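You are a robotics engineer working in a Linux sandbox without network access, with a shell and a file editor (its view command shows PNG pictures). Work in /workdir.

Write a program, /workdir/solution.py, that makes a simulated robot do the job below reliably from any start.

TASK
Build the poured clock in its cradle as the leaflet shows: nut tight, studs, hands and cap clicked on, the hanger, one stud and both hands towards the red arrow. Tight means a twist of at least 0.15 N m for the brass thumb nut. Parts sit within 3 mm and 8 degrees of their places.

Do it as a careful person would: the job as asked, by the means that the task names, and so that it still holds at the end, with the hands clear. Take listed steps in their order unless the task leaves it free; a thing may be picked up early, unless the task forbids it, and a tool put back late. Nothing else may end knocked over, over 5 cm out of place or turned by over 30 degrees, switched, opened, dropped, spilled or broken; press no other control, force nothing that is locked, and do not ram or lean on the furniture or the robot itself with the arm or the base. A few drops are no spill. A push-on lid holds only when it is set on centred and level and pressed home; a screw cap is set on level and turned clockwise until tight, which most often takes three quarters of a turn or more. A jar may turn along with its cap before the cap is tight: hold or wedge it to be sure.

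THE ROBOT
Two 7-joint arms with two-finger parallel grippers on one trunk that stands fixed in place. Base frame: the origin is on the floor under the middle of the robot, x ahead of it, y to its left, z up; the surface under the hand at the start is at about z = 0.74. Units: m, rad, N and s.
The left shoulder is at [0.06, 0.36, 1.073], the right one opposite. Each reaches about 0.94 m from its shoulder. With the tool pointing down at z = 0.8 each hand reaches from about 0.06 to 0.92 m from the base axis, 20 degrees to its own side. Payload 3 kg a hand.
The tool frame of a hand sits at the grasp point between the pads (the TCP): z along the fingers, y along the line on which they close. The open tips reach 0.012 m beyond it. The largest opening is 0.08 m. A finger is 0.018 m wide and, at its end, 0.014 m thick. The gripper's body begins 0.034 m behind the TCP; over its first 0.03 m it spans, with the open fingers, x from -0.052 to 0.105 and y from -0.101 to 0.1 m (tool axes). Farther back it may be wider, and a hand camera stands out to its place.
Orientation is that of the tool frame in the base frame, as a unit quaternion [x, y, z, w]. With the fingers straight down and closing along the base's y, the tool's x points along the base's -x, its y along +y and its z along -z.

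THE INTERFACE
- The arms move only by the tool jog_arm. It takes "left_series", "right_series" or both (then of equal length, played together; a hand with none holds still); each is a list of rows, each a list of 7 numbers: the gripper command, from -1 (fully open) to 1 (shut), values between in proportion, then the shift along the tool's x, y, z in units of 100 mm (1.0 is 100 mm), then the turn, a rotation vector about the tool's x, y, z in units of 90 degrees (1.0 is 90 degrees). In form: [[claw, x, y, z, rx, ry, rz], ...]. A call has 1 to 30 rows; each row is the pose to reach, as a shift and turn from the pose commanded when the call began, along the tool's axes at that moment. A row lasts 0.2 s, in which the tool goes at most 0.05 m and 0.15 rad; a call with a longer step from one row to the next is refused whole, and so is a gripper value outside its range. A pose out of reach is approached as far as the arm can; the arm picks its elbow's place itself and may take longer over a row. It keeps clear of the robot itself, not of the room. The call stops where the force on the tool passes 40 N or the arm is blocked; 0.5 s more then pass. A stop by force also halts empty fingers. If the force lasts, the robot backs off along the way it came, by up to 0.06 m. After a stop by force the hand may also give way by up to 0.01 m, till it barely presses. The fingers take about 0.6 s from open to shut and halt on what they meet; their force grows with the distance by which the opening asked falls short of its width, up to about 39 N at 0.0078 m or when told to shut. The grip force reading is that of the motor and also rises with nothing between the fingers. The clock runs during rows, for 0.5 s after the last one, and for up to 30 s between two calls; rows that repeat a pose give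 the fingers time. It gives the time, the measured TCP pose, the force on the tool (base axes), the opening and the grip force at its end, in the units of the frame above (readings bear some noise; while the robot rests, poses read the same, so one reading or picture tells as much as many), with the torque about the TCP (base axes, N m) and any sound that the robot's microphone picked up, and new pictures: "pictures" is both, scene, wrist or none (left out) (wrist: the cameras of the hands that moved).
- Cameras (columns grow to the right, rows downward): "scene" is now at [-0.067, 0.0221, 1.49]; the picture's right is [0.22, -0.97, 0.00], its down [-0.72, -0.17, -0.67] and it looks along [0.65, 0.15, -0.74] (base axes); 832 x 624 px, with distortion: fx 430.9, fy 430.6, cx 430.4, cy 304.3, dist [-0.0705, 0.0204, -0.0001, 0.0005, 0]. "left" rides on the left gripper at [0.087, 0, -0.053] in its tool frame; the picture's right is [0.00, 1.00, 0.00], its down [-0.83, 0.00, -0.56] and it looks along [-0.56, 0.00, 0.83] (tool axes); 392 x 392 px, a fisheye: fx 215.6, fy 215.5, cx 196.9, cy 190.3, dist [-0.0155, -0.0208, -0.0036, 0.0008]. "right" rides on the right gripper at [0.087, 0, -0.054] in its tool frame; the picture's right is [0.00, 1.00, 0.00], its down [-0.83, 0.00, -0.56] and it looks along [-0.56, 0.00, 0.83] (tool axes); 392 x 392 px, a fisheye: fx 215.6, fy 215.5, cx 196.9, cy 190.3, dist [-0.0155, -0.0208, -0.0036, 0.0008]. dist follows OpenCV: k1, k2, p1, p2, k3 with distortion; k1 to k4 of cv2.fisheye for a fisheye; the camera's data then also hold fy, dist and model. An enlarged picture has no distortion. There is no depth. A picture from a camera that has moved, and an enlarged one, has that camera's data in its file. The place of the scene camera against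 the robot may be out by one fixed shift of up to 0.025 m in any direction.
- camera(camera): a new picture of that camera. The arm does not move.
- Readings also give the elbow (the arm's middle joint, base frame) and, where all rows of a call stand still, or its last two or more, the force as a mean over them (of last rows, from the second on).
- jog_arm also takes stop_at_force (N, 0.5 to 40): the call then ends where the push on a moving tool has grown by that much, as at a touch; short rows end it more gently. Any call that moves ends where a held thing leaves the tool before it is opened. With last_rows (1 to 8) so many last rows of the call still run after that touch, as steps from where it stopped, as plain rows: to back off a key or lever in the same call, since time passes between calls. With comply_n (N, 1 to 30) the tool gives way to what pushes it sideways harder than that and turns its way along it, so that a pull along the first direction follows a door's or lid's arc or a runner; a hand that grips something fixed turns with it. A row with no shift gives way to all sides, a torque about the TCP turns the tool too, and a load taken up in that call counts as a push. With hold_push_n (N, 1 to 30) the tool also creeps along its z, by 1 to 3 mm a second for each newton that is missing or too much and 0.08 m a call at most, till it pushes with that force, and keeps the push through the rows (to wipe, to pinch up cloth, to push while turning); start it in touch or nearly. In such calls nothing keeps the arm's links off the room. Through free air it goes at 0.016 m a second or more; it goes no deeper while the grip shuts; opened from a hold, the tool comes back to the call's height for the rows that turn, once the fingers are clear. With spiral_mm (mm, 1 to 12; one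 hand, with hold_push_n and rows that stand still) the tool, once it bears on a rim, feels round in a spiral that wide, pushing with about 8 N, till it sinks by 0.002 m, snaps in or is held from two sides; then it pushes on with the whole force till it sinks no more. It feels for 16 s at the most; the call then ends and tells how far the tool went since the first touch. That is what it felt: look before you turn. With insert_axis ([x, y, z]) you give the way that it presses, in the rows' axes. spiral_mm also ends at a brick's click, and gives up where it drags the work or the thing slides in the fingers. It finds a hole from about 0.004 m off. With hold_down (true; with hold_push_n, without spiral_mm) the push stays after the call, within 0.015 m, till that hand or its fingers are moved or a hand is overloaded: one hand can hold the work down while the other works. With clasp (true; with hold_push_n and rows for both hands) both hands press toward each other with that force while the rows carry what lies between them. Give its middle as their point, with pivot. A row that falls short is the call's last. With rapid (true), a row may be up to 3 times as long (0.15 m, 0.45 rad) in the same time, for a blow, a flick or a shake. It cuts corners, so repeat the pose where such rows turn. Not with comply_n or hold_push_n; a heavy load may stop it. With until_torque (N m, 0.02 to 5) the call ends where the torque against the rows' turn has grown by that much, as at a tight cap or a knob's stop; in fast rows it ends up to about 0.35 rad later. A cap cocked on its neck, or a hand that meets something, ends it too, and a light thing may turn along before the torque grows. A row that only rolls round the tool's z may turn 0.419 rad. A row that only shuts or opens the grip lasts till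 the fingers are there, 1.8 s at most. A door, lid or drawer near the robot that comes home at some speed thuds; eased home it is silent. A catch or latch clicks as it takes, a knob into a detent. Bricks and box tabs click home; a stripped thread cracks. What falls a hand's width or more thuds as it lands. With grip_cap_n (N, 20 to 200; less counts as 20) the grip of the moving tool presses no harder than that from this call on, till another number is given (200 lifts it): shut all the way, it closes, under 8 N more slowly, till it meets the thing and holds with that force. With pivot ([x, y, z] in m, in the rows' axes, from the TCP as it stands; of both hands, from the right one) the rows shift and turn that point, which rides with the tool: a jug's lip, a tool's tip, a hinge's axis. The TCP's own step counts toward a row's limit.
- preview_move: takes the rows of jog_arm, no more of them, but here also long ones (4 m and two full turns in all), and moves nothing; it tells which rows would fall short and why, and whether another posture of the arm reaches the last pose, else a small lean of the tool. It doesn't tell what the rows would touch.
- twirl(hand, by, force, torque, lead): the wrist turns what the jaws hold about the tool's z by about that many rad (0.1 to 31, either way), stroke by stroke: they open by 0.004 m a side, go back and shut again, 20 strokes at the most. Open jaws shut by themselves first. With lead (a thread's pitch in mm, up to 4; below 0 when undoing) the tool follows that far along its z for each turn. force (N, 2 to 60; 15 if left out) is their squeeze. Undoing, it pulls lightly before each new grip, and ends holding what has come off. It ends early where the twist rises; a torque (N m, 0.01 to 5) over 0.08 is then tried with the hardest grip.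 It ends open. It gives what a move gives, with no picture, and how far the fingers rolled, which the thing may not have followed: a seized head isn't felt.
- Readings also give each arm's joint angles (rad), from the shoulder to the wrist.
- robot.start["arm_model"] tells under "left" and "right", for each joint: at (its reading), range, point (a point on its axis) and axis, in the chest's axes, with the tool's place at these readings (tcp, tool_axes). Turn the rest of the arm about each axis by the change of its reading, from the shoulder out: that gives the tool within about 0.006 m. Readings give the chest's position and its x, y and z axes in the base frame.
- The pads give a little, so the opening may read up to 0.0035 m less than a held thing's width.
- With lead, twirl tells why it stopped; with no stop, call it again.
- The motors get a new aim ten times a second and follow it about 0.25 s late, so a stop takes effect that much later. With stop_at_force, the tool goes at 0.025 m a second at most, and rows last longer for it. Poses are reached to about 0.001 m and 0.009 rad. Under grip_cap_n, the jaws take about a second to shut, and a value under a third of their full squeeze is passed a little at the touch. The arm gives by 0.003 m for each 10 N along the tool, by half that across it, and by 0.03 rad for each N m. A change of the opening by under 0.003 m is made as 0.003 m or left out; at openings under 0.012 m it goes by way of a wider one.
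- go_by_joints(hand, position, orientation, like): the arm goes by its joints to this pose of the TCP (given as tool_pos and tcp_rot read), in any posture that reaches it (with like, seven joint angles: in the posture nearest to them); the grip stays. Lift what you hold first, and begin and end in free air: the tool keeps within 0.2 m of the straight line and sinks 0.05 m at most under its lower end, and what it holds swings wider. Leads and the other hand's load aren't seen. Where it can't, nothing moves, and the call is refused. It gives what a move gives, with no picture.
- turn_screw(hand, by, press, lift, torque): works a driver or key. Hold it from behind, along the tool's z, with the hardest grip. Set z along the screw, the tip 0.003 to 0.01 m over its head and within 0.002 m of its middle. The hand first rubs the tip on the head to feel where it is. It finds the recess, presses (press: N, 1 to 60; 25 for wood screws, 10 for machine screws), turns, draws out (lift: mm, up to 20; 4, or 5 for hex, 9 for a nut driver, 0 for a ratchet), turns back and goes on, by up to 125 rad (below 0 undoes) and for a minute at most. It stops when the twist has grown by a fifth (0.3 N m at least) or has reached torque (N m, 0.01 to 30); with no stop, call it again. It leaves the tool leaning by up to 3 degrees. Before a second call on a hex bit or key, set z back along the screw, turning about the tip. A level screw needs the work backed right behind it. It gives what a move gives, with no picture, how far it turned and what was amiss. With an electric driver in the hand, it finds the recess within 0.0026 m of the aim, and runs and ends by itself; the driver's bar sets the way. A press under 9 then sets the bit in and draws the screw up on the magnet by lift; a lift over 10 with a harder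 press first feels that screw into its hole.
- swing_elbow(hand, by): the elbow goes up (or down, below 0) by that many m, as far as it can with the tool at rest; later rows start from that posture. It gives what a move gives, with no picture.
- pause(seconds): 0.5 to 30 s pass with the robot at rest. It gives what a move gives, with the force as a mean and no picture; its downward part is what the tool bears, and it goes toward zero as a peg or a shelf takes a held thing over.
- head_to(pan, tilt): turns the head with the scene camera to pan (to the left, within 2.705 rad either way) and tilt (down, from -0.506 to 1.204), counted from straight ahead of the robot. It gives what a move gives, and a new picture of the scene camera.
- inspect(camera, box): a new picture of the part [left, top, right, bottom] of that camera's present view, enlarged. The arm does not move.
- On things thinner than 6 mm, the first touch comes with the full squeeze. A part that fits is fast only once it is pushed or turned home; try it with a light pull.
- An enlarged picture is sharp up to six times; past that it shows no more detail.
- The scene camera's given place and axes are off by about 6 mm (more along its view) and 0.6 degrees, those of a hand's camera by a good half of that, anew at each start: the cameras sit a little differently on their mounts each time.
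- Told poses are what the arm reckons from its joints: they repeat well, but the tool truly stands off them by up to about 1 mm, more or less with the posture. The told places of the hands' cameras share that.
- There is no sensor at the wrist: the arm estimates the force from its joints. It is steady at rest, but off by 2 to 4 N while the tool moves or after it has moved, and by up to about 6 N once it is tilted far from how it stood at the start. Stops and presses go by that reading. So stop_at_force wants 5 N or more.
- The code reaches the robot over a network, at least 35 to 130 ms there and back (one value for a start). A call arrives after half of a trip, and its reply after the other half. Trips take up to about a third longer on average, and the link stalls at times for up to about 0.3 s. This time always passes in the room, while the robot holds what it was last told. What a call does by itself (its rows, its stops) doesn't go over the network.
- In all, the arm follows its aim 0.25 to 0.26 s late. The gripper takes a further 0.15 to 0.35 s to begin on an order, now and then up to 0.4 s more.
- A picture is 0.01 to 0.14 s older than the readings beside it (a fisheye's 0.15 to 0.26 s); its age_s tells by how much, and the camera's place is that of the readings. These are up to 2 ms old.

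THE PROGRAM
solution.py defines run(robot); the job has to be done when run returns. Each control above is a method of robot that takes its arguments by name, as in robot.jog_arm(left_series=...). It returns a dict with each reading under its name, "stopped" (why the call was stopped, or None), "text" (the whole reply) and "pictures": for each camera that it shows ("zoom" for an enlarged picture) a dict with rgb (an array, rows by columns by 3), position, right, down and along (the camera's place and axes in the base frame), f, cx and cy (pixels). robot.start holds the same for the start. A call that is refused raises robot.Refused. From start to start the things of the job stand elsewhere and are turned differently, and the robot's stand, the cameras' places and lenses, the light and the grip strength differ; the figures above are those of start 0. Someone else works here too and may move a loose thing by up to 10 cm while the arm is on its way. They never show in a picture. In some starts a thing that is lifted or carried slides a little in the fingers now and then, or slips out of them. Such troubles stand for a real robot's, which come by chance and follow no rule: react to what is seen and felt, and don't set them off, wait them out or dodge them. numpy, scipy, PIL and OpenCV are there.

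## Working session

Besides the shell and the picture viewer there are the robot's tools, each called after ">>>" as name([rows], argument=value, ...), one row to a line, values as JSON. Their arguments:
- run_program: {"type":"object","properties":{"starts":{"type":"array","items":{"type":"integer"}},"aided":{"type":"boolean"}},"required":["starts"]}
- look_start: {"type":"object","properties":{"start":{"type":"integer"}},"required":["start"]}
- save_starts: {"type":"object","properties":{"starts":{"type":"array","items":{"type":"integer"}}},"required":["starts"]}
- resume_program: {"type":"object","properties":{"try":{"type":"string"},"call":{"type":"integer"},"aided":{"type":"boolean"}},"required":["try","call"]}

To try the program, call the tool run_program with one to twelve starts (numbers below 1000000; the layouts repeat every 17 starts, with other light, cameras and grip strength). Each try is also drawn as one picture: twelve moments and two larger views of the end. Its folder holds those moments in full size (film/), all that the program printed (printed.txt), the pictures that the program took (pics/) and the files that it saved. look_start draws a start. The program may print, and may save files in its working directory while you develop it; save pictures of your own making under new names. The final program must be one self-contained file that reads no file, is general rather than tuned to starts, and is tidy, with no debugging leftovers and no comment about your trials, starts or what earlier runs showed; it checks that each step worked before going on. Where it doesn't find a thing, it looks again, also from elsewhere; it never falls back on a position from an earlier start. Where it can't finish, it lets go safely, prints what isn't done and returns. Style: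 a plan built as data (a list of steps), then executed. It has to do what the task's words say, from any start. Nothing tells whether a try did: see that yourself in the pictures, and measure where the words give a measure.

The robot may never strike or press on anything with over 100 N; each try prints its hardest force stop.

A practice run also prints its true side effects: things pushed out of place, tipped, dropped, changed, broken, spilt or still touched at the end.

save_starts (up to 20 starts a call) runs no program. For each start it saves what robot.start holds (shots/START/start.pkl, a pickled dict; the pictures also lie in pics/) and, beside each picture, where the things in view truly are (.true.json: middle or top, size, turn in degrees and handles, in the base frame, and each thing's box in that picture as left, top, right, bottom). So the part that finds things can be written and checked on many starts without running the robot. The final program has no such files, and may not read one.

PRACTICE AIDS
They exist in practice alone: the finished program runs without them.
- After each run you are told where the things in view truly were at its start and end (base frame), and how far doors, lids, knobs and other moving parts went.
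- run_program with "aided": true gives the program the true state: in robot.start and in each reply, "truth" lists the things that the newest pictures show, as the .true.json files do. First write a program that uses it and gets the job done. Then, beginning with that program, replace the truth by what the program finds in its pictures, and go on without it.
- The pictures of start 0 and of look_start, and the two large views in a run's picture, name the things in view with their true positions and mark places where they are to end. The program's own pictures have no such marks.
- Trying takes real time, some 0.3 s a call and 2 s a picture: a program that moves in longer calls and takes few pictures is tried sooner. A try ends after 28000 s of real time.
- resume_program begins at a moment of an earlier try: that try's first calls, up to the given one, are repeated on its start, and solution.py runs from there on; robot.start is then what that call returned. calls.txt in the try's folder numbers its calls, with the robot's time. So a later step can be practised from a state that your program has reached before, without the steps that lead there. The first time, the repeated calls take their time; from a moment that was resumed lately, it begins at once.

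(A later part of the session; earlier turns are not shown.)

View /tmp/m.png

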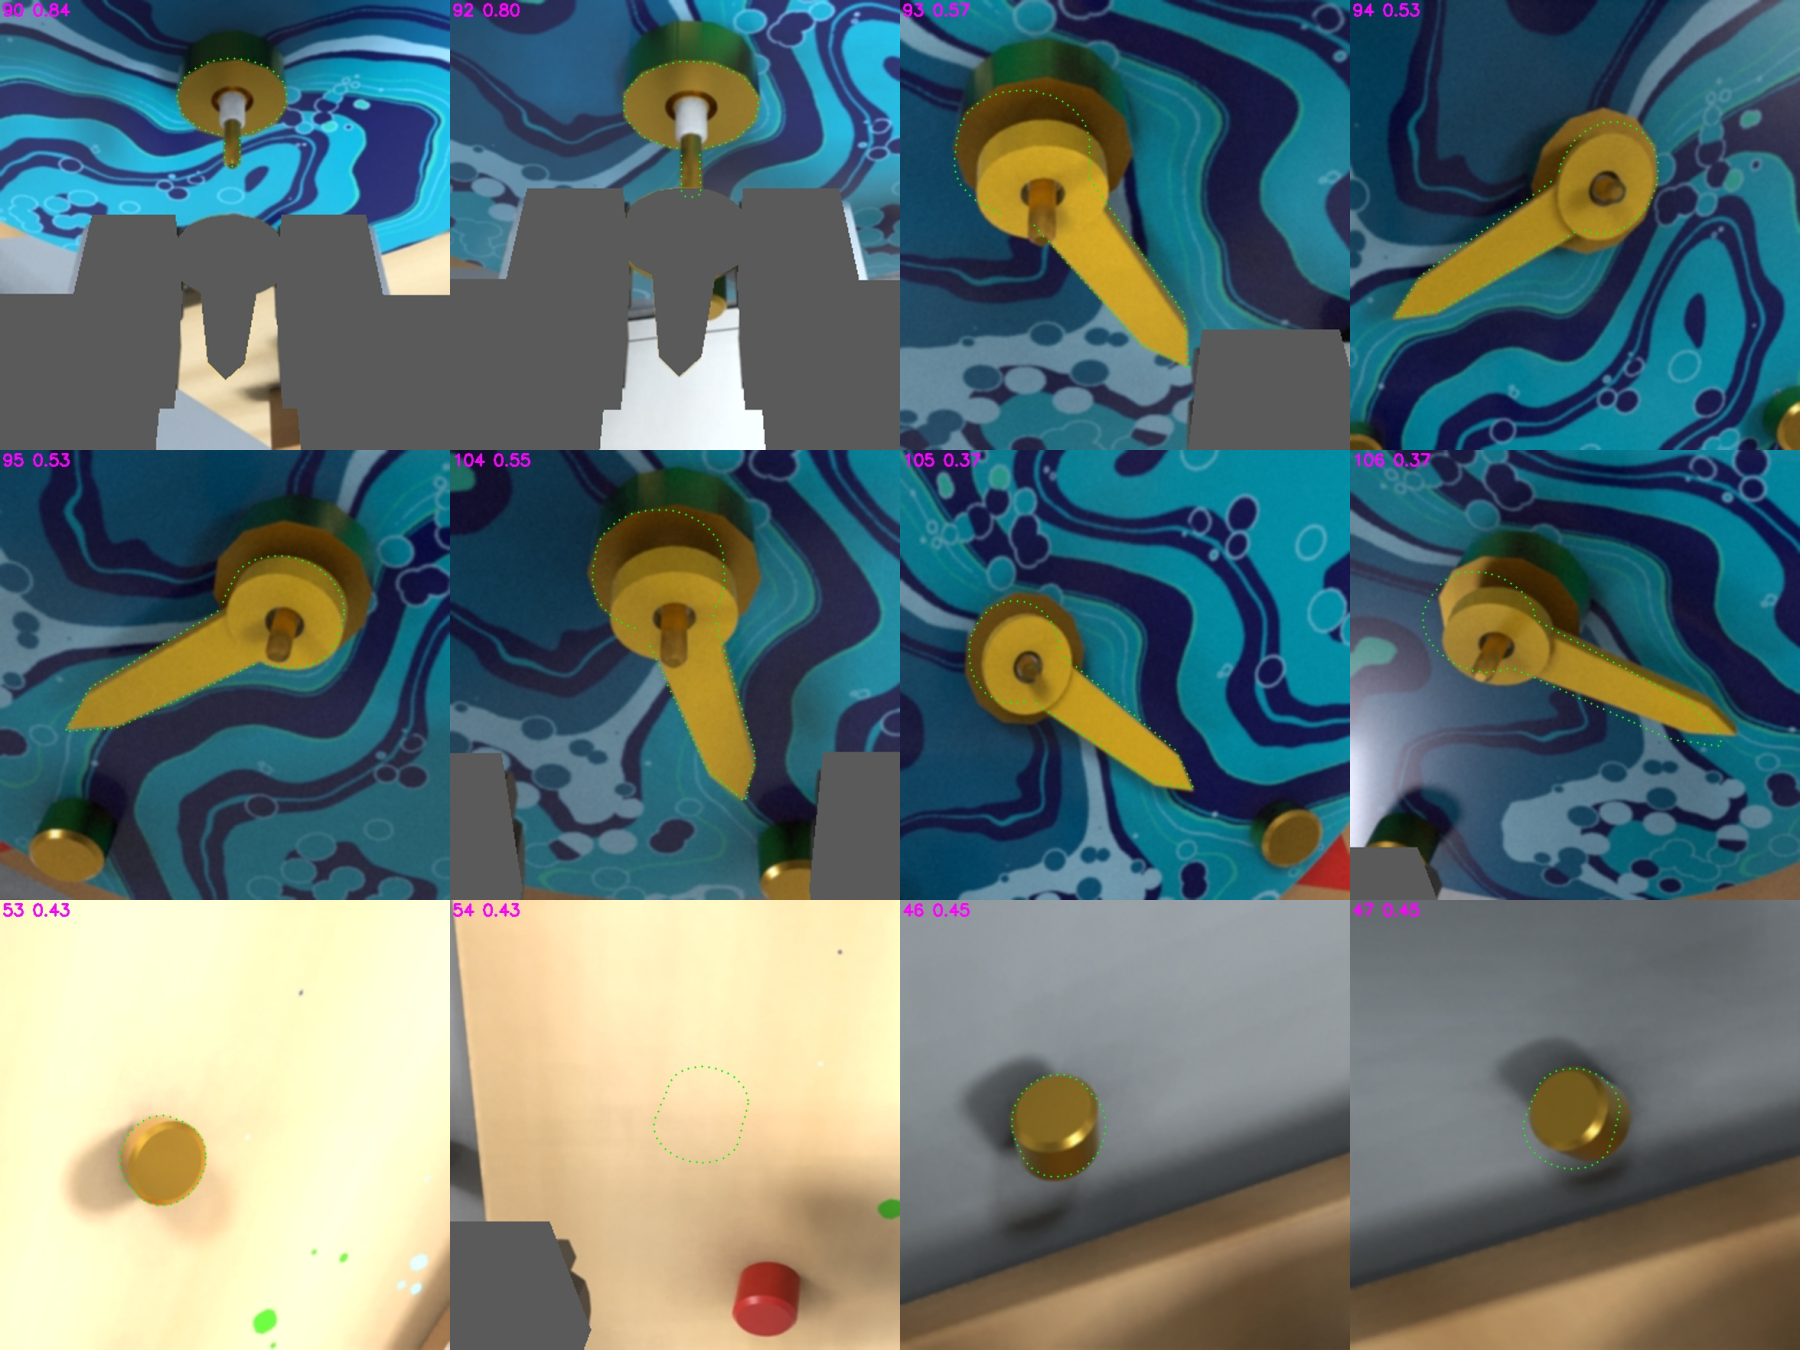

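```bash
cd /workdir; ls; wc -l src/*; cat src/a_base.py src/b_vision.py
```

```text
dev
pics
runs
shots
solution.py
src
start0
  107 src/a_base.py
  157 src/b_vision.py
  114 src/c_parts.py
  274 src/d_arm.py
  166 src/e_survey.py
   84 src/f_plan.py
  715 src/g_job.py
 1617 total
"""Builds the poured clock in its cradle, in the order of the leaflet.

The head camera finds the things roughly, the hand cameras measure them, and a small planner picks
the arm and the grasp for each part. Lengths are in m; the sizes of the parts are written in mm.
"""
from collections import namedtuple
from contextlib import suppress
from itertools import accumulate, islice, product

import cv2
import numpy as np
from scipy.optimize import least_squares
from scipy.spatial.transform import Rotation

MM = 0.001
DEG = np.pi / 180
UP = np.array([0.0, 0.0, 1.0])
DOWN = np.diag([-1.0, 1.0, -1.0])  # a tool that points down, its camera towards the robot
TABLE = 0.74  # about; each thing's height is measured
norm = np.linalg.norm


class Trouble(Exception):
    """A step did not go as it should and has to be tried again."""


# ---------------------------------------------------------------- geometry

def turn(x=0.0, y=0.0, z=0.0):
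    """The matrix of a rotation vector."""
    return cv2.Rodrigues(np.array([x, y, z], float))[0]


def rotvec(rot):
    return Rotation.from_matrix(rot).as_rotvec()


def level(angle):
    """The level unit vector at this angle."""
    return np.array([np.cos(angle), np.sin(angle), 0.0])


def bearing(vector):
    return np.arctan2(vector[1], vector[0])


def wrap(angle, period=2 * np.pi):
    return (angle + period / 2) % period - period / 2


def off_ray(eye, through, point):
    """How far a point lies off the ray from the eye through another one."""
    return norm(np.cross(through - eye, point - eye)) / norm(through - eye)


def attitude(heading, lean=0.0):
    """A tool whose camera looks along the heading and whose fingers lean that way."""
    return turn(z=heading) @ turn(y=-lean) @ DOWN


class Pose:
    """A place and an orientation. Calling it maps points from its frame to the outer one."""

    def __init__(self, at=(0, 0, 0), rot=np.eye(3)):
        self.at, self.rot = np.array(at, float), np.array(rot, float)

    def __call__(self, points):
        return np.asarray(points) @ self.rot.T + self.at

    def __matmul__(self, other):
        return Pose(self(other.at), self.rot @ other.rot)

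    def __add__(self, shift):
        return Pose(self.at + shift, self.rot)

    @property
    def inverse(self):
        return Pose(-self.at @ self.rot, self.rot.T)

    @property
    def yaw(self):
        return bearing(self.rot[:, 0])

    @property
    def tilt(self):
        return np.arccos(np.clip(self.rot[2, 2], -1, 1))


def flat(at, yaw=0.0):
    return Pose(at, turn(z=yaw))


def drum(radius, *heights, at=(0, 0), count=40):
    """Rings round an upright axis, from sizes in mm."""
    return MM * np.array([radius * level(angle) + [*at, height] for height in heights
                          for angle in np.arange(count) * 2 * np.pi / count])


def block(xs, ys, zs):
    """All points of a grid, from sizes in mm."""
    return MM * np.array(list(product(xs, ys, zs)), float)


def padded(points, margin):
    """The points with a margin (mm) round each."""
    return (points[:, None] + block(*[[-0.8 * margin, 0.8 * margin]] * 3)).reshape(-1, 3)



# ---------------------------------------------------------------- measuring in pictures

CUES = {  # each is high on one kind of surface, whatever the light
    "brass": lambda r, g, b: np.maximum(1 - b / np.maximum(r, g), -0.1),
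    "shiny brass": lambda r, g, b: np.maximum(CUES["brass"](r, g, b), (b - 195) / 80),  # it may mirror a lamp
    "red": lambda r, g, b: 1 - g / r,
    "white": lambda r, g, b: np.log(np.minimum(r, b)),
    "dark": lambda r, g, b: -0.5 * np.log(r + g + b),
    "blue": lambda r, g, b: np.minimum((b - r) / (b + r), 0.3),
    "hole": lambda r, g, b: -0.2 * np.log(np.maximum(b - 0.7 * r, 0) + 8),
}
Outline = namedtuple("Outline", "points normals cues")
Estimate = namedtuple("Estimate", "pose cov support")  # support: the share of the outline seen on edges


class View:
    """An enlarged picture and its camera."""

    def __init__(self, picture):
        self.camera = Pose(picture["position"], np.array([picture["right"], picture["down"], picture["along"]]).T)
        self.focal, self.middle = picture["f"], np.array([picture["cx"], picture["cy"]])
        self.rgb = cv2.GaussianBlur(picture["rgb"].astype(np.float32), (0, 0), 0.8) + 2
        self.maps = {}

    def project(self, points):
        local = (points - self.camera.at) @ self.camera.rot
        return self.middle + self.focal * local[..., :2] / np.maximum(local[..., 2:], MM)

    def sample(self, points):
        """The colours at a grid of points, NaN where they are out of sight."""
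        pixels = self.project(points).astype(np.float32)
        return cv2.remap(self.rgb, pixels, None, cv2.INTER_LINEAR, borderValue=(np.nan,) * 3)

    def pixel_size(self, point):
        return self.camera.inverse(point)[2] / self.focal

    def slopes(self, outline, pose):
        """How far each point of an outline moves outward (pixels) with the shifts and turns of the pose."""
        moves = (self.project(outline.points + 1e-5 * np.eye(3)[:, None]) - self.project(outline.points)) / 1e-5
        shifts = (moves * outline.normals).sum(2).T
        return np.hstack([shifts, np.cross(outline.points - pose.at, shifts)])

    def rim(self, solid):
        """The corners of a convex solid that make its silhouette, in order and closed."""
        order = cv2.convexHull(self.project(solid).astype(np.float32), returnPoints=False)[:, 0]
        return solid[np.r_[order, order[0]]]

    def blank(self, solids):
        """Rules out what these convex solids hide."""
        for solid in solids:
            cv2.fillConvexPoly(self.rgb, self.project(self.rim(solid)).round().astype(np.int32), (np.nan,) * 3)
        self.maps = {}

    def outline(self, shape, pose, spacing=4):
        """Points along the edges of a shape: convex solids (or bare edges) with their cues, front ones last."""
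        rims = [self.rim(pose(solid)) if len(solid) > 2 else pose(solid) for _, solid in shape]
        corners = [self.project(rim) for rim in rims]
        sides = [np.diff(ring, axis=0) for ring in corners]
        outward = [side[:, ::-1] * [1, -1] / (norm(side, axis=1, keepdims=True) + 1e-9) for side in sides]
        found = []
        for index, (cue, _) in enumerate(shape):
            way = np.r_[0, np.cumsum(norm(sides[index], axis=1))]
            marks = np.arange(spacing / 2, min(way[-1], 4000) if cue else 0, spacing)
            points = np.array([np.interp(marks, way, column) for column in rims[index].T]).T
            seen = np.ones(len(marks), bool)
            for other, (other_cue, solid) in enumerate(shape):
                if len(solid) > 2 and (other > index or other < index and other_cue == cue):
                    beyond = self.project(points) @ outward[other].T - (corners[other][1:] * outward[other]).sum(1)
                    seen &= beyond.max(1) > 1.5
            normals = outward[index][np.searchsorted(way, marks[seen]) - 1]
            found.append((points[seen], normals, np.full(len(normals), cue or "")))
        return Outline(*(np.concatenate(column) for column in zip(*found)))

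    def contrast(self, outline, pixels, gap):
        """The cue inside less the cue outside, at a row of pixels for each point. NaN where hidden."""
        values = np.zeros(pixels.shape[:2])
        for cue in set(outline.cues):
            if cue not in self.maps:
                self.maps[cue] = CUES[cue](*cv2.split(self.rgb))
            own = outline.cues == cue
            for sign in (1, -1):
                spots = (pixels[own] - sign * gap * outline.normals[own, None]).astype(np.float32)
                values[own] += sign * cv2.remap(self.maps[cue], spots, None, cv2.INTER_LINEAR, borderValue=np.nan)
        return values

    def edges(self, outline, reach):
        """For each point of an outline, how far out the best edge lies (pixels) and how clear it is."""
        offsets = np.arange(-reach - 1, reach + 2)
        pixels = self.project(outline.points)[:, None] + offsets[:, None] * outline.normals[:, None]
        profile = self.contrast(outline, pixels, 1.5)
        visible = np.isfinite(profile[:, reach - 1:reach + 4]).all(1)
        profile = np.nan_to_num(profile)
        best = (profile * (1 - 0.6 * (offsets / (reach + 1)) ** 2))[:, 1:-1].argmax(1) + 1
        before, peak, after = (profile[np.arange(len(best)), best + step] for step in (-1, 0, 1))
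        fraction = np.clip(0.5 * (after - before) / np.maximum(2 * peak - before - after, 1e-6), -1, 1)
        return offsets[best] + fraction, np.clip((peak - 0.02) / 0.06, 0, 1) * visible, visible


def guess(pose, shifts, turns):
    """An estimate that may be off by about these shifts (mm) and turns (degrees) along x, y and z."""
    return Estimate(pose, np.diag(np.r_[np.ones(3) * shifts * MM, np.ones(3) * turns * DEG] ** 2), 0.0)


def widened(estimate, shifts):
    return estimate._replace(cov=estimate.cov + guess(None, shifts, 0).cov)


def nudged(pose, change):
    return Pose(pose.at + change[:3], turn(*change[3:]) @ pose.rot)


def search(view, shape, estimate):
    """Tries a grid of likely poses. Returns the one with the most contrast and the grid's step in pixels."""
    pose, root = estimate.pose, np.linalg.cholesky(estimate.cov)
    outline = view.outline(shape, pose, 6)
    if len(outline.points) < 6:
        raise Trouble("a thing is out of sight")
    _, sigmas, axes = np.linalg.svd(view.slopes(outline, pose) @ root, full_matrices=False)
    sigmas *= np.sqrt(2 / len(outline.points))
    step = 2
    while np.prod(2 * np.round(2.8 * sigmas / step) + 1) > 5000:
        step *= 1.1
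    counts = np.round(2.8 * sigmas / step)
    grid = np.array(list(product(*(np.arange(-count, count + 1) for count in counts)))) * step / (sigmas + 1e-9)
    changes = grid @ axes @ root.T
    points = outline.points[:, None] + changes[:, :3] + np.cross(changes[:, 3:], outline.points[:, None] - pose.at)
    scores = np.clip(np.nan_to_num(view.contrast(outline, view.project(points), step)), -0.3, 0.3).sum(0)
    return nudged(pose, changes[(scores * (1 - 0.012 * (grid ** 2).sum(1))).argmax()]), step


def observe(view, shape, estimate):
    """Improves an estimate by pulling the outline of the shape onto the edges in a view."""
    prior = estimate.cov + guess(None, 0.3, 0.05).cov
    pose, step = search(view, shape, estimate._replace(cov=prior))
    stiffness = np.linalg.inv(prior)
    for reach in np.geomspace(max(2.5 * step, 1.5 * MM / view.pixel_size(pose.at)), 4, 7).round().astype(int):
        outline = view.outline(shape, pose)
        offsets, clear, visible = view.edges(outline, reach)
        slopes = view.slopes(outline, pose)
        weights = clear / (1 + (offsets / (0.4 * reach)) ** 2) ** 2 * 25 / (visible.sum() + 25)
        cov = np.linalg.inv(stiffness + slopes.T @ (weights[:, None] * slopes))
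        back = np.r_[estimate.pose.at - pose.at, rotvec(estimate.pose.rot @ pose.rot.T)]
        pose = nudged(pose, cov @ (slopes.T @ (weights * offsets) + stiffness @ back))
    return Estimate(pose, cov, (clear / (1 + (offsets / 1.5) ** 4)).sum() / (visible.sum() + 5))


def likeliest(views, shape, guesses):
    """Follows each guess through all views and returns the estimate that explains them best."""
    results = []
    for first in guesses:
        steps = list(accumulate(views, lambda estimate, view: observe(view, shape, estimate), initial=first))[1:]
        moved = steps[-1].pose.at - first.pose.at
        support = np.mean([step.support for step in steps])
        results.append((support - 0.005 * moved[2] ** 2 / first.cov[2, 2], steps[-1]._replace(support=support)))
    return max(results, key=lambda result: result[0])[1]
```

```bash
cd /workdir; cat src/c_parts.py src/d_arm.py
```

```text
# ---------------------------------------------------------------- the parts

# A part's frame has its origin in the middle of the underside (for a stud: of its head), z along the shaft
# and x towards the hanger, the arrow or the tip. The cradle's origin is on the table, under the nest.

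def pointer(cue, length):
    blade = np.vstack([block([x], [-half, half], [0.8, 3]) for x, half in ((4, 4.7), (length - 8, 3.5), (length, 0))])
    return [(cue, blade), (cue, drum(8.2, 0, 4))]


def facing_sides():
    """The edges of both finger pads, fully open, as their own camera sees them (tool frame)."""
    edges = MM * np.array([[(9.3, 41.5, 9.35), (9.3, 46.5, 9.35)], [(9.7, 48.75, 8.3), (9.7, 48.9, -4.2)],
                           [(8.5, 48, -5.7), (-6.5, 47.85, -5.7)], [(-7.6, 46, -5.63), (-7.6, 42, -5.63)]])
    return [("dark", (edge * [1, side, 1])[::side]) for edge in edges for side in (1, -1)]


def placed(shape, pose):
    return [(cue, pose(solid)) for cue, solid in shape]


def points_of(shape):
    return np.vstack([solid for _, solid in shape])


PADS = facing_sides()
CASE = np.vstack([block([-27.7, 27.7], [-26.5, 26.5], [1, 14.6]), block([-26.5, 26.5], [-27.7, 27.7], [1, 14.6]),
                  block([-26.5, 26.5], [-26.5, 26.5], [0, 15.7])])
HANGER = block([28, 46], [-8, 8], [0, 2])
SHAFT = [("brass", drum(4.6, 16, 30)), (None, drum(2.5, 31, 38)), ("brass", drum(1.5, 38, 47))]
BASE = [("brass", block([-101.2, 131.2], [-101.2, 101.2], [0, 18])),
        ("red", np.vstack([block([99.5], [-12.5, 12.5], [18]), block([128], [0], [18])]))]
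POSTS = [("dark", drum(6.7, 21, 45.6, at=corner)) for corner in product((-50, 50), repeat=2)]
NEST = [block([-33, 33], [-33, 33], [30])] + [block([17 * x, 33 * x], [17 * y, 33 * y], [37])
                                              for x, y in product((-1, 1), repeat=2)]
STUD = [("shiny brass", np.vstack([drum(2.45, 0, -4), drum(1.5, -5.4)])),
        ("shiny brass", np.vstack([drum(6.42, 0, 8), drum(5.7, 8.7)]))]
NUT = [("shiny brass", drum(11.2, 0, 9.1)), ("dark", drum(4.3, 9.1))]
CAP = [("red", np.vstack([drum(6.46, 0.1, 8.1), drum(5.8, 8.75)]))]
HOLE_CIRCLE = 71.3

# The ways in which a thing may rest: a turn, and by how many degrees about x, y and z it may differ from that.
UPRIGHT = [(np.eye(3), (0.5, 0.5, 0.1))]
UPRIGHT_OR_LYING = UPRIGHT + [(turn(z=yaw) @ turn(y=90 * DEG), (0.5, 0.5, 10)) for yaw in np.arange(0, 360, 30) * DEG]
LEANING = [(turn(*level(way) * 26 * DEG), (6, 6, 0.1)) for way in np.arange(0, 360, 60) * DEG]
SQUARE = [(turn(z=yaw), 6) for yaw in np.arange(0, 90, 15) * DEG]
POINTING = [(np.eye(3), (1.5, 1.5, 5))]


class Part:
    """A kind of thing. The fingers take it by a body of this width and height, keeping off its lowest part.

    It stands a foot above the ground, and can be taken alike from so many sides (0: it is round).
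    """

    def __init__(self, shape, rests, width, height, foot=0.0, sides=0, keep_off=-np.inf, middle=None):
        self.shape, self.rests, self.sides, self.rolls = shape, rests, sides, rests is UPRIGHT_OR_LYING
        self.width, self.height, self.foot, self.keep_off = MM * np.array([width, height, foot, keep_off])
        self.middle = MM * np.array(middle or (0, 0, height / 2))


PARTS = {
    "cradle": Part(BASE + POSTS, [(np.eye(3), (0.1, 0.1, 3))], 200, 18, sides=1, middle=(109, 0, 18)),
    "movement": Part([("dark", CASE)] + SHAFT, SQUARE, 56, 16, sides=4, keep_off=3.5),
    "face": Part([("blue", drum(85, 0, 6, count=90))], [(np.eye(3), (1.5, 1.5, 0.1))], 170, 6),
    "nut": Part(NUT, UPRIGHT + LEANING, 22.5, 9, keep_off=2),
    "stud": Part(STUD, UPRIGHT_OR_LYING, 13, 8.7, foot=5.4),
    "yellow hand": Part(pointer("brass", 44), POINTING, 16, 4, foot=8, sides=2, keep_off=-1),
    "white hand": Part(pointer("white", 62.3), POINTING, 16, 4, foot=8, sides=2, keep_off=-1),
    "cap": Part(CAP, UPRIGHT_OR_LYING, 13, 8.75),
}


def identify(kind, views, rough, doubt):
    """The pose of a thing whose middle is within about this doubt (mm) of where the rough pose has it."""
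    part = PARTS[kind]
    middle = Pose(rough(part.middle), rough.rot) if kind != "cradle" else rough @ Pose(part.middle)
    guesses = [guess(middle @ Pose(rot=rot) @ Pose(-part.middle), (doubt, doubt, 4), turns) for rot, turns in part.rests]
    found = likeliest(views, part.shape, guesses)
    if kind == "movement":
        quarters = [found.pose @ flat((0, 0, 0), yaw) for yaw in np.arange(4) * 90 * DEG]
        return found._replace(pose=max(quarters, key=lambda pose: hanger_clarity(views, pose)))
    if part.rolls and found.pose.tilt < 20 * DEG and top_roughness(views, found.pose) > 0.05:
        flipped = found.pose @ Pose(2 * part.middle, turn(x=np.pi))
        return likeliest(views, part.shape, [guess(flipped, 1.5, 0.5)])
    return found


def hanger_clarity(views, pose):
    """How clearly edges show where the hanger of a movement in this pose would have them."""
    clarity = []
    for view in views:
        outline = view.outline([("dark", HANGER), (None, CASE * [1.08, 1.08, 1])], pose, 3)
        pixels = view.project(outline.points)[:, None] + np.arange(-3, 4)[:, None] * outline.normals[:, None]
        clarity.extend(np.minimum(np.ptp(np.nan_to_num(view.contrast(outline, pixels, 1)), axis=1), 0.1))
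    return np.sum(clarity) / (len(clarity) + 20)


def top_roughness(views, pose):
    """How uneven the top of a stud or cap looks. It is plain unless the pin or the hole is up."""
    points = np.vstack([drum(radius, 9, count=24) for radius in (1, 2, 3, 4)])
    plane = np.c_[points[:, :2], np.ones(len(points))]
    shades = [np.nan_to_num(np.log(view.sample(pose(points)[None])[0].sum(1))) for view in views]
    return min((shade - plane @ np.linalg.lstsq(plane, shade, rcond=None)[0]).std() for shade in shades)


def hole_bearing(views, face):
    """The bearing of one of the four stud holes of the face."""
    rings = np.array([face(drum(HOLE_CIRCLE + offset, 6, count=720)) for offset in (-0.8, 0, 0.8)])
    dark = np.concatenate([CUES["hole"](*view.sample(rings).transpose(2, 0, 1)).mean(0).reshape(4, -1) for view in views])
    profile = np.nanmean(dark, axis=0)
    return face.yaw + np.argmax(sum(np.roll(profile, step) for step in range(-3, 4))) * 0.5 * DEG

# ---------------------------------------------------------------- the arms

TIP = 12.3 * MM  # how far the fingers reach beyond the TCP
WIDEST = 0.08
FULL_STRETCH = 0.715  # from the shoulder to the wrist
BODY = np.vstack([block(range(-32, 33, 16), range(-102, 103, 17), [-39]), block([-32, 32], [-102, 102], [-65, -90]),
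                  block([-54], range(-45, 46, 15), [-46, -90]), block([50, 67, 84, 101], range(-36, 37, 18), [-50]),
                  block([101], [-36, 0, 36], [-90]), drum(75, -140, -200, -260, count=10)])  # points on a hand


def finger_points(width, opening):
    """Points all over the fingers on their way between two openings (tool frame)."""
    return np.vstack([block(np.linspace(-9, 9, 5), side * np.linspace(width / 2 / MM, opening / 2 / MM + thick, 6), [z])
                      for side in (-1, 1) for z, thick in ((TIP / MM, 14), (3, 15), (-6, 17), (-20, 25))])


def finger_solids(opening):
    """What the fingers hide from their camera (tool frame)."""
    return [block([-x, x], side * (opening / 2 / MM + np.array(ys)), zs) for side in (-1, 1)
            for x, ys, zs in ((10.5, [0.5, 13], [-7, 10.5]), (13, [3, 28], [-45, -4]))]


class Chain:
    """The joints of one arm, to tell which poses it reaches."""

    def __init__(self, model, chest):
        self.rest = np.array(model["at"])
        self.low, self.high = np.array(model["range"]).T
        self.axes = np.array(model["axis"]) @ chest.rot.T
        self.points = chest(model["point"])
        self.tool = chest @ Pose(model["tcp"], np.array(model["tool_axes"]).T)

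    def forward(self, joints):
        moved, points, axes = Pose(), [], []
        for point, axis, angle in zip(self.points, self.axes, joints - self.rest):
            points.append(moved(point))
            axes.append(moved.rot @ axis)
            rot = turn(*axis * angle)
            moved = moved @ Pose(point - rot @ point, rot)
        tool = moved @ self.tool
        return tool, np.hstack([np.cross(axes, tool.at - points), axes]).T

    def solve(self, pose, joints, rounds):
        """Joint angles for a pose, starting from the given ones, and by how much they miss it."""
        for _ in range(rounds):
            tool, jacobian = self.forward(joints)
            error = np.r_[pose.at - tool.at, rotvec(pose.rot @ tool.rot.T)]
            inverse = jacobian.T @ np.linalg.inv(jacobian @ jacobian.T + 1e-4 * np.eye(6))
            ease = np.maximum(0, self.low + 0.3 - joints) - np.maximum(0, joints - self.high + 0.3)
            step = inverse @ error + 0.3 * (ease - inverse @ jacobian @ ease)
            joints = np.clip(joints + step * min(1, 0.4 / (abs(step).max() + 1e-9)), self.low, self.high)
        return joints, norm(error[:3]) + 0.1 * norm(error[3:])


class Arm:
    """One arm with its gripper. It keeps track of the commanded pose, from which rows are counted."""

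    def __init__(self, rig, side):
        self.rig, self.side = rig, side
        start = rig.robot.start
        self.chain = Chain(start["arm_model"][side], Pose(start["chest position"], np.array(start["chest axes"]).T))
        self.shoulder = self.chain.points[0]
        rest = self.chain.tool
        self.middle_twist = (bearing(-rest.rot[:, 0]) - bearing(rest.at - self.shoulder) + self.chain.axes[6, 2]
                             * ((self.chain.low[6] + self.chain.high[6]) / 2 - self.chain.rest[6]))
        outward = np.sign(self.shoulder[1])
        self.parking = Pose([0.34, outward * 0.5, TABLE + 0.27], attitude(outward * 15 * DEG))
        self.home = self.posture(self.parking)[0]
        self.optics = start["pictures"][side]
        self.lens = self.pose.inverse @ View(self.optics).camera
        self.opening, self.load, self.hold = self.reading("grip_width"), None, None
        self.take_measured()

    def reading(self, name):
        return self.rig.readings[f"{self.side}_{name}"]

    @property
    def pose(self):
        return Pose(self.reading("tool_pos"), Rotation.from_quat(self.reading("tcp_rot")).as_matrix())

    @property
    def force(self):
        return np.array(self.reading("ft_force"))

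    def take_measured(self):
        self.aim, self.doubt, self.samples = self.pose, np.inf, 0

    def polar(self, pose):
        """A pose as distance, azimuth, height, twist and swing about this shoulder."""
        offset = pose.at - self.shoulder
        rot = turn(z=-bearing(offset)) @ pose.rot @ DOWN
        swing = np.cross(UP, rot[:, 2])
        swing *= np.arctan2(norm(swing), rot[2, 2]) / max(norm(swing), 1e-9)
        twist = self.middle_twist + wrap(bearing(turn(*-swing) @ rot[:, 0]) - self.middle_twist)
        return np.array([norm(offset[:2]), bearing(offset), offset[2], twist, *swing[:2]])

    def arc(self, start, end, count, pull_in=0.0):
        """Poses from one to the other that stay within the range of the wrist."""
        first, last = self.polar(start), self.polar(end)
        poses = []
        for share in np.linspace(0, 1, count + 1)[1:]:
            distance, azimuth, height, twist, *swing = first + (last - first) * share
            place = self.shoulder + (distance - pull_in * np.sin(np.pi * share)) * level(azimuth) + height * UP
            poses.append(Pose(place, turn(z=azimuth) @ turn(*swing) @ attitude(twist)))
        return poses

    def stretch(self, pose):
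        x, y, z = pose.inverse(self.shoulder)
        return np.hypot(np.hypot(x, y) - 0.088, z + 0.207)

    def strain(self, pose):
        """How awkward a pose is for this arm: near 0 when easy, infinite when out of reach."""
        stretch, twist = self.stretch(pose), abs(self.polar(pose)[3] - self.middle_twist)
        if stretch > FULL_STRETCH or twist > 158 * DEG:
            return np.inf
        return (max(0, stretch - 0.68) / 0.025) ** 2 + (max(0, twist - 110 * DEG) / (45 * DEG)) ** 2

    def posture(self, pose):
        """The joint angles with which the arm gets to a pose from its first one, and by how much they miss it."""
        joints = self.chain.rest
        for between in self.arc(self.chain.tool, pose, 5):
            joints, _ = self.chain.solve(between, joints, 3)
        return self.chain.solve(pose, joints, 12)

    def reaches(self, pose):
        if np.isinf(self.strain(pose)):
            return False
        joints, miss = self.posture(pose)
        return miss < 2 * MM and min((joints - self.chain.low).min(), (self.chain.high - joints).min()) > 0.12

    def follow(self, poses, openings=None, touching=False, **options):
        """Goes through the poses, a row for each, and returns the last reply."""
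        rows = list(zip(poses, openings or [self.opening] * len(poses)))
        travelled = norm(poses[-1].at - self.aim.at)
        while rows:
            count = 15 if len(rows) > 15 and norm(np.ptp([self.polar(pose)[3] for pose, _ in rows[:30]])) > 2.5 else 30
            batch, rows = rows[:count], rows[count:]
            series = []
            for pose, opening in batch:
                step = self.aim.inverse @ pose
                series.append([float(np.clip(1 - 2 * opening / WIDEST, -1, 1)), *(10 * step.at).tolist(),
                               *(rotvec(step.rot) / (90 * DEG)).tolist()])
            reply = self.rig.call("jog_arm", **{f"{self.side}_series": series}, **options)
            self.aim, self.opening = batch[-1]
            if reply["stopped"]:
                self.take_measured()
                if not touching:
                    raise Trouble(f"the {self.side} arm was stopped: {reply['stopped']}")
                return reply
        if not touching:
            self.settle(travelled)
        return reply

    def settle(self, travelled):
        """In free air the measured pose scatters about the commanded one, so it corrects the account."""
        measured = self.pose
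        miss, twist = measured.at - self.aim.at, rotvec(measured.rot @ self.aim.rot.T)
        if np.isfinite(self.doubt) and (norm(miss) > 6 * MM or norm(twist) > 2 * DEG):
            self.take_measured()
            raise Trouble(f"the {self.side} arm fell short")
        self.samples = min(self.samples + 1, 6)
        self.doubt = min(self.doubt, 1.0) + (0.003 * travelled) ** 2
        gain = self.doubt / (self.doubt + (0.45 * MM) ** 2)
        self.doubt *= 1 - gain
        self.aim = Pose(self.aim.at + gain * miss, turn(*twist / self.samples) @ self.aim.rot)

    def line(self, start, end, step):
        swing = rotvec(end.rot @ start.rot.T)
        count = int(max(norm(end.at - start.at) / step, norm(swing) / min(0.12, 5 * step))) + 1
        return [Pose(start.at + (end.at - start.at) * share, turn(*swing * share) @ start.rot)
                for share in np.linspace(0, 1, count + 1)[1:]]

    def move(self, pose, opening=None, step=0.03, rest=1, **options):
        """Goes straight to a pose and stays there for some rows."""
        self.opening = self.opening if opening is None else opening
        return self.follow(self.line(self.aim, pose, step) + [pose] * rest, **options)

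    def grip(self, opening, **options):
        """Sets the opening and returns the width that the fingers came to."""
        self.move(self.aim, opening, rest=0, **options)
        return self.reading("grip_width")

    def clear(self, pose, terrain):
        """Tells whether the hand and its load stay well above everything in this pose."""
        return terrain.clearance(pose(np.vstack([BODY, finger_points(0, WIDEST), *self.carried()])), 20) > 12 * MM

    def drawn_in(self, pose):
        """The pose, or one nearer to the shoulder if it is too far."""
        while self.stretch(pose) > FULL_STRETCH:
            pose += -2 * MM * level(bearing(pose.at - self.shoulder))
        return pose

    def travel(self, pose, terrain, opening=None):
        """Goes up, over and down to a pose, as low as the things on the way allow."""
        for pull_in, height in product((0, 0.08), TABLE + np.array([0.07, 0.1, 0.13, 0.17, 0.22, 0.28])):
            start, end = (self.drawn_in(stop + max(0, height - stop.at[2]) * UP) for stop in (self.aim, pose))
            distance, azimuth, rise, twist, *swing = abs(self.polar(end) - self.polar(start))
            count = max((np.hypot(distance + np.pi * pull_in, rise) + 0.9 * azimuth) / 0.04,
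                        (azimuth + twist + norm(swing)) / 0.13)
            way = self.arc(start, end, int(count) + 1, pull_in)
            if all(self.clear(between, terrain) for between in [start] + way):
                break
        if opening is not None and abs(opening - self.opening) > MM:
            self.move(start, rest=0)
            self.opening = opening
        self.follow(self.line(self.aim, start, 0.03) + way + self.line(end, pose, 0.03) + [pose] * 3)

    def park(self, terrain, opening=None):
        """Goes out of the way. The elbow stays where steep leans have taken it, so it is set back there."""
        self.travel(self.parking, terrain, opening)
        if abs(self.reading("joint angles") - self.home).max() > 0.4:
            self.rig.call("go_by_joints", hand=self.side, position=self.parking.at.tolist(), like=self.home.tolist(),
                          orientation=Rotation.from_matrix(self.parking.rot).as_quat().tolist())
            self.take_measured()

    def lower(self, pose, slow=8 * MM, force=5):
        """Goes down to a pose, feeling its way at the end, and returns how far above it the tool stopped."""
        if self.aim.at[2] > pose.at[2] + slow + MM:
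            self.move(pose + slow * UP, step=0.01, rest=0)
        self.move(pose, step=1.5 * MM, touching=True, stop_at_force=force)
        return self.pose.at[2] - pose.at[2]

    def rise(self, height):
        above = Pose([*self.aim.at[:2], self.pose.at[2] + height], self.aim.rot)
        self.move(self.drawn_in(above) if height > 0.03 else above, step=8 * MM, rest=0)

    def look(self, points, margin):
        """An enlarged view of these points and the margin (mm) round them, with the fingers ruled out."""
        view = self.rig.zoom(self.side, self.optics, (self.pose @ self.lens).inverse(padded(points, margin)))
        view.camera = self.pose @ self.lens
        view.blank([self.pose(solid) for solid in finger_solids(self.reading("grip_width"))])
        return view

    def carried(self):
        return [self.hold(solid) for _, solid in PARTS[self.load].shape] if self.load else []

    def calibrate(self):
        """Finds how the camera really sits on the open gripper, from the finger pads in its picture."""
        view = self.rig.zoom(self.side, self.optics, self.lens.inverse(padded(points_of(PADS), 10)))
        view.camera = self.lens
        pads = observe(view, PADS, guess(Pose(), 4, (0.35, 0.01, 0.35)))
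        if pads.support > 0.6:
            self.lens = pads.pose.inverse @ self.lens


class Rig:
    """The robot with its newest readings."""

    def __init__(self, robot):
        self.robot, self.readings, self.snaps = robot, robot.start, 0
        self.arms = [Arm(self, "left"), Arm(self, "right")]

    def call(self, control, **arguments):
        try:
            reply = getattr(self.robot, control)(**arguments)
        except self.robot.Refused as refusal:
            raise Trouble(f"{control} was refused: {refusal}") from refusal
        if "left_tool_pos" in reply:
            self.readings = reply
        self.snaps += "snap" in str(reply.get("heard"))
        return reply

    def zoom(self, camera, optics, points):
        """An enlarged view that takes in these points, given in the camera's own frame."""
        matrix = np.array([[optics["f"], 0, optics["cx"]], [0, optics["fy"], optics["cy"]], [0, 0, 1]])
        project = cv2.fisheye.projectPoints if optics["model"] == "fisheye" else cv2.projectPoints
        ahead = np.maximum(points, [-np.inf, -np.inf, 0.02])[None]
        pixels = project(ahead, np.zeros(3), np.zeros(3), matrix, np.array(optics["dist"]))[0].reshape(-1, 2)
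        size = np.array(optics["rgb"].shape[1::-1])
        half = size * np.clip((np.ptp(pixels, axis=0) / size).max(), 1 / 6, 0.9) / 2
        middle = np.clip((pixels.min(0) + pixels.max(0)) / 2, half, size - half)
        box = np.rint([*middle - half, *middle + half]).astype(int).tolist()
        return View(self.call("inspect", camera=camera, box=box)["pictures"]["zoom"])
```

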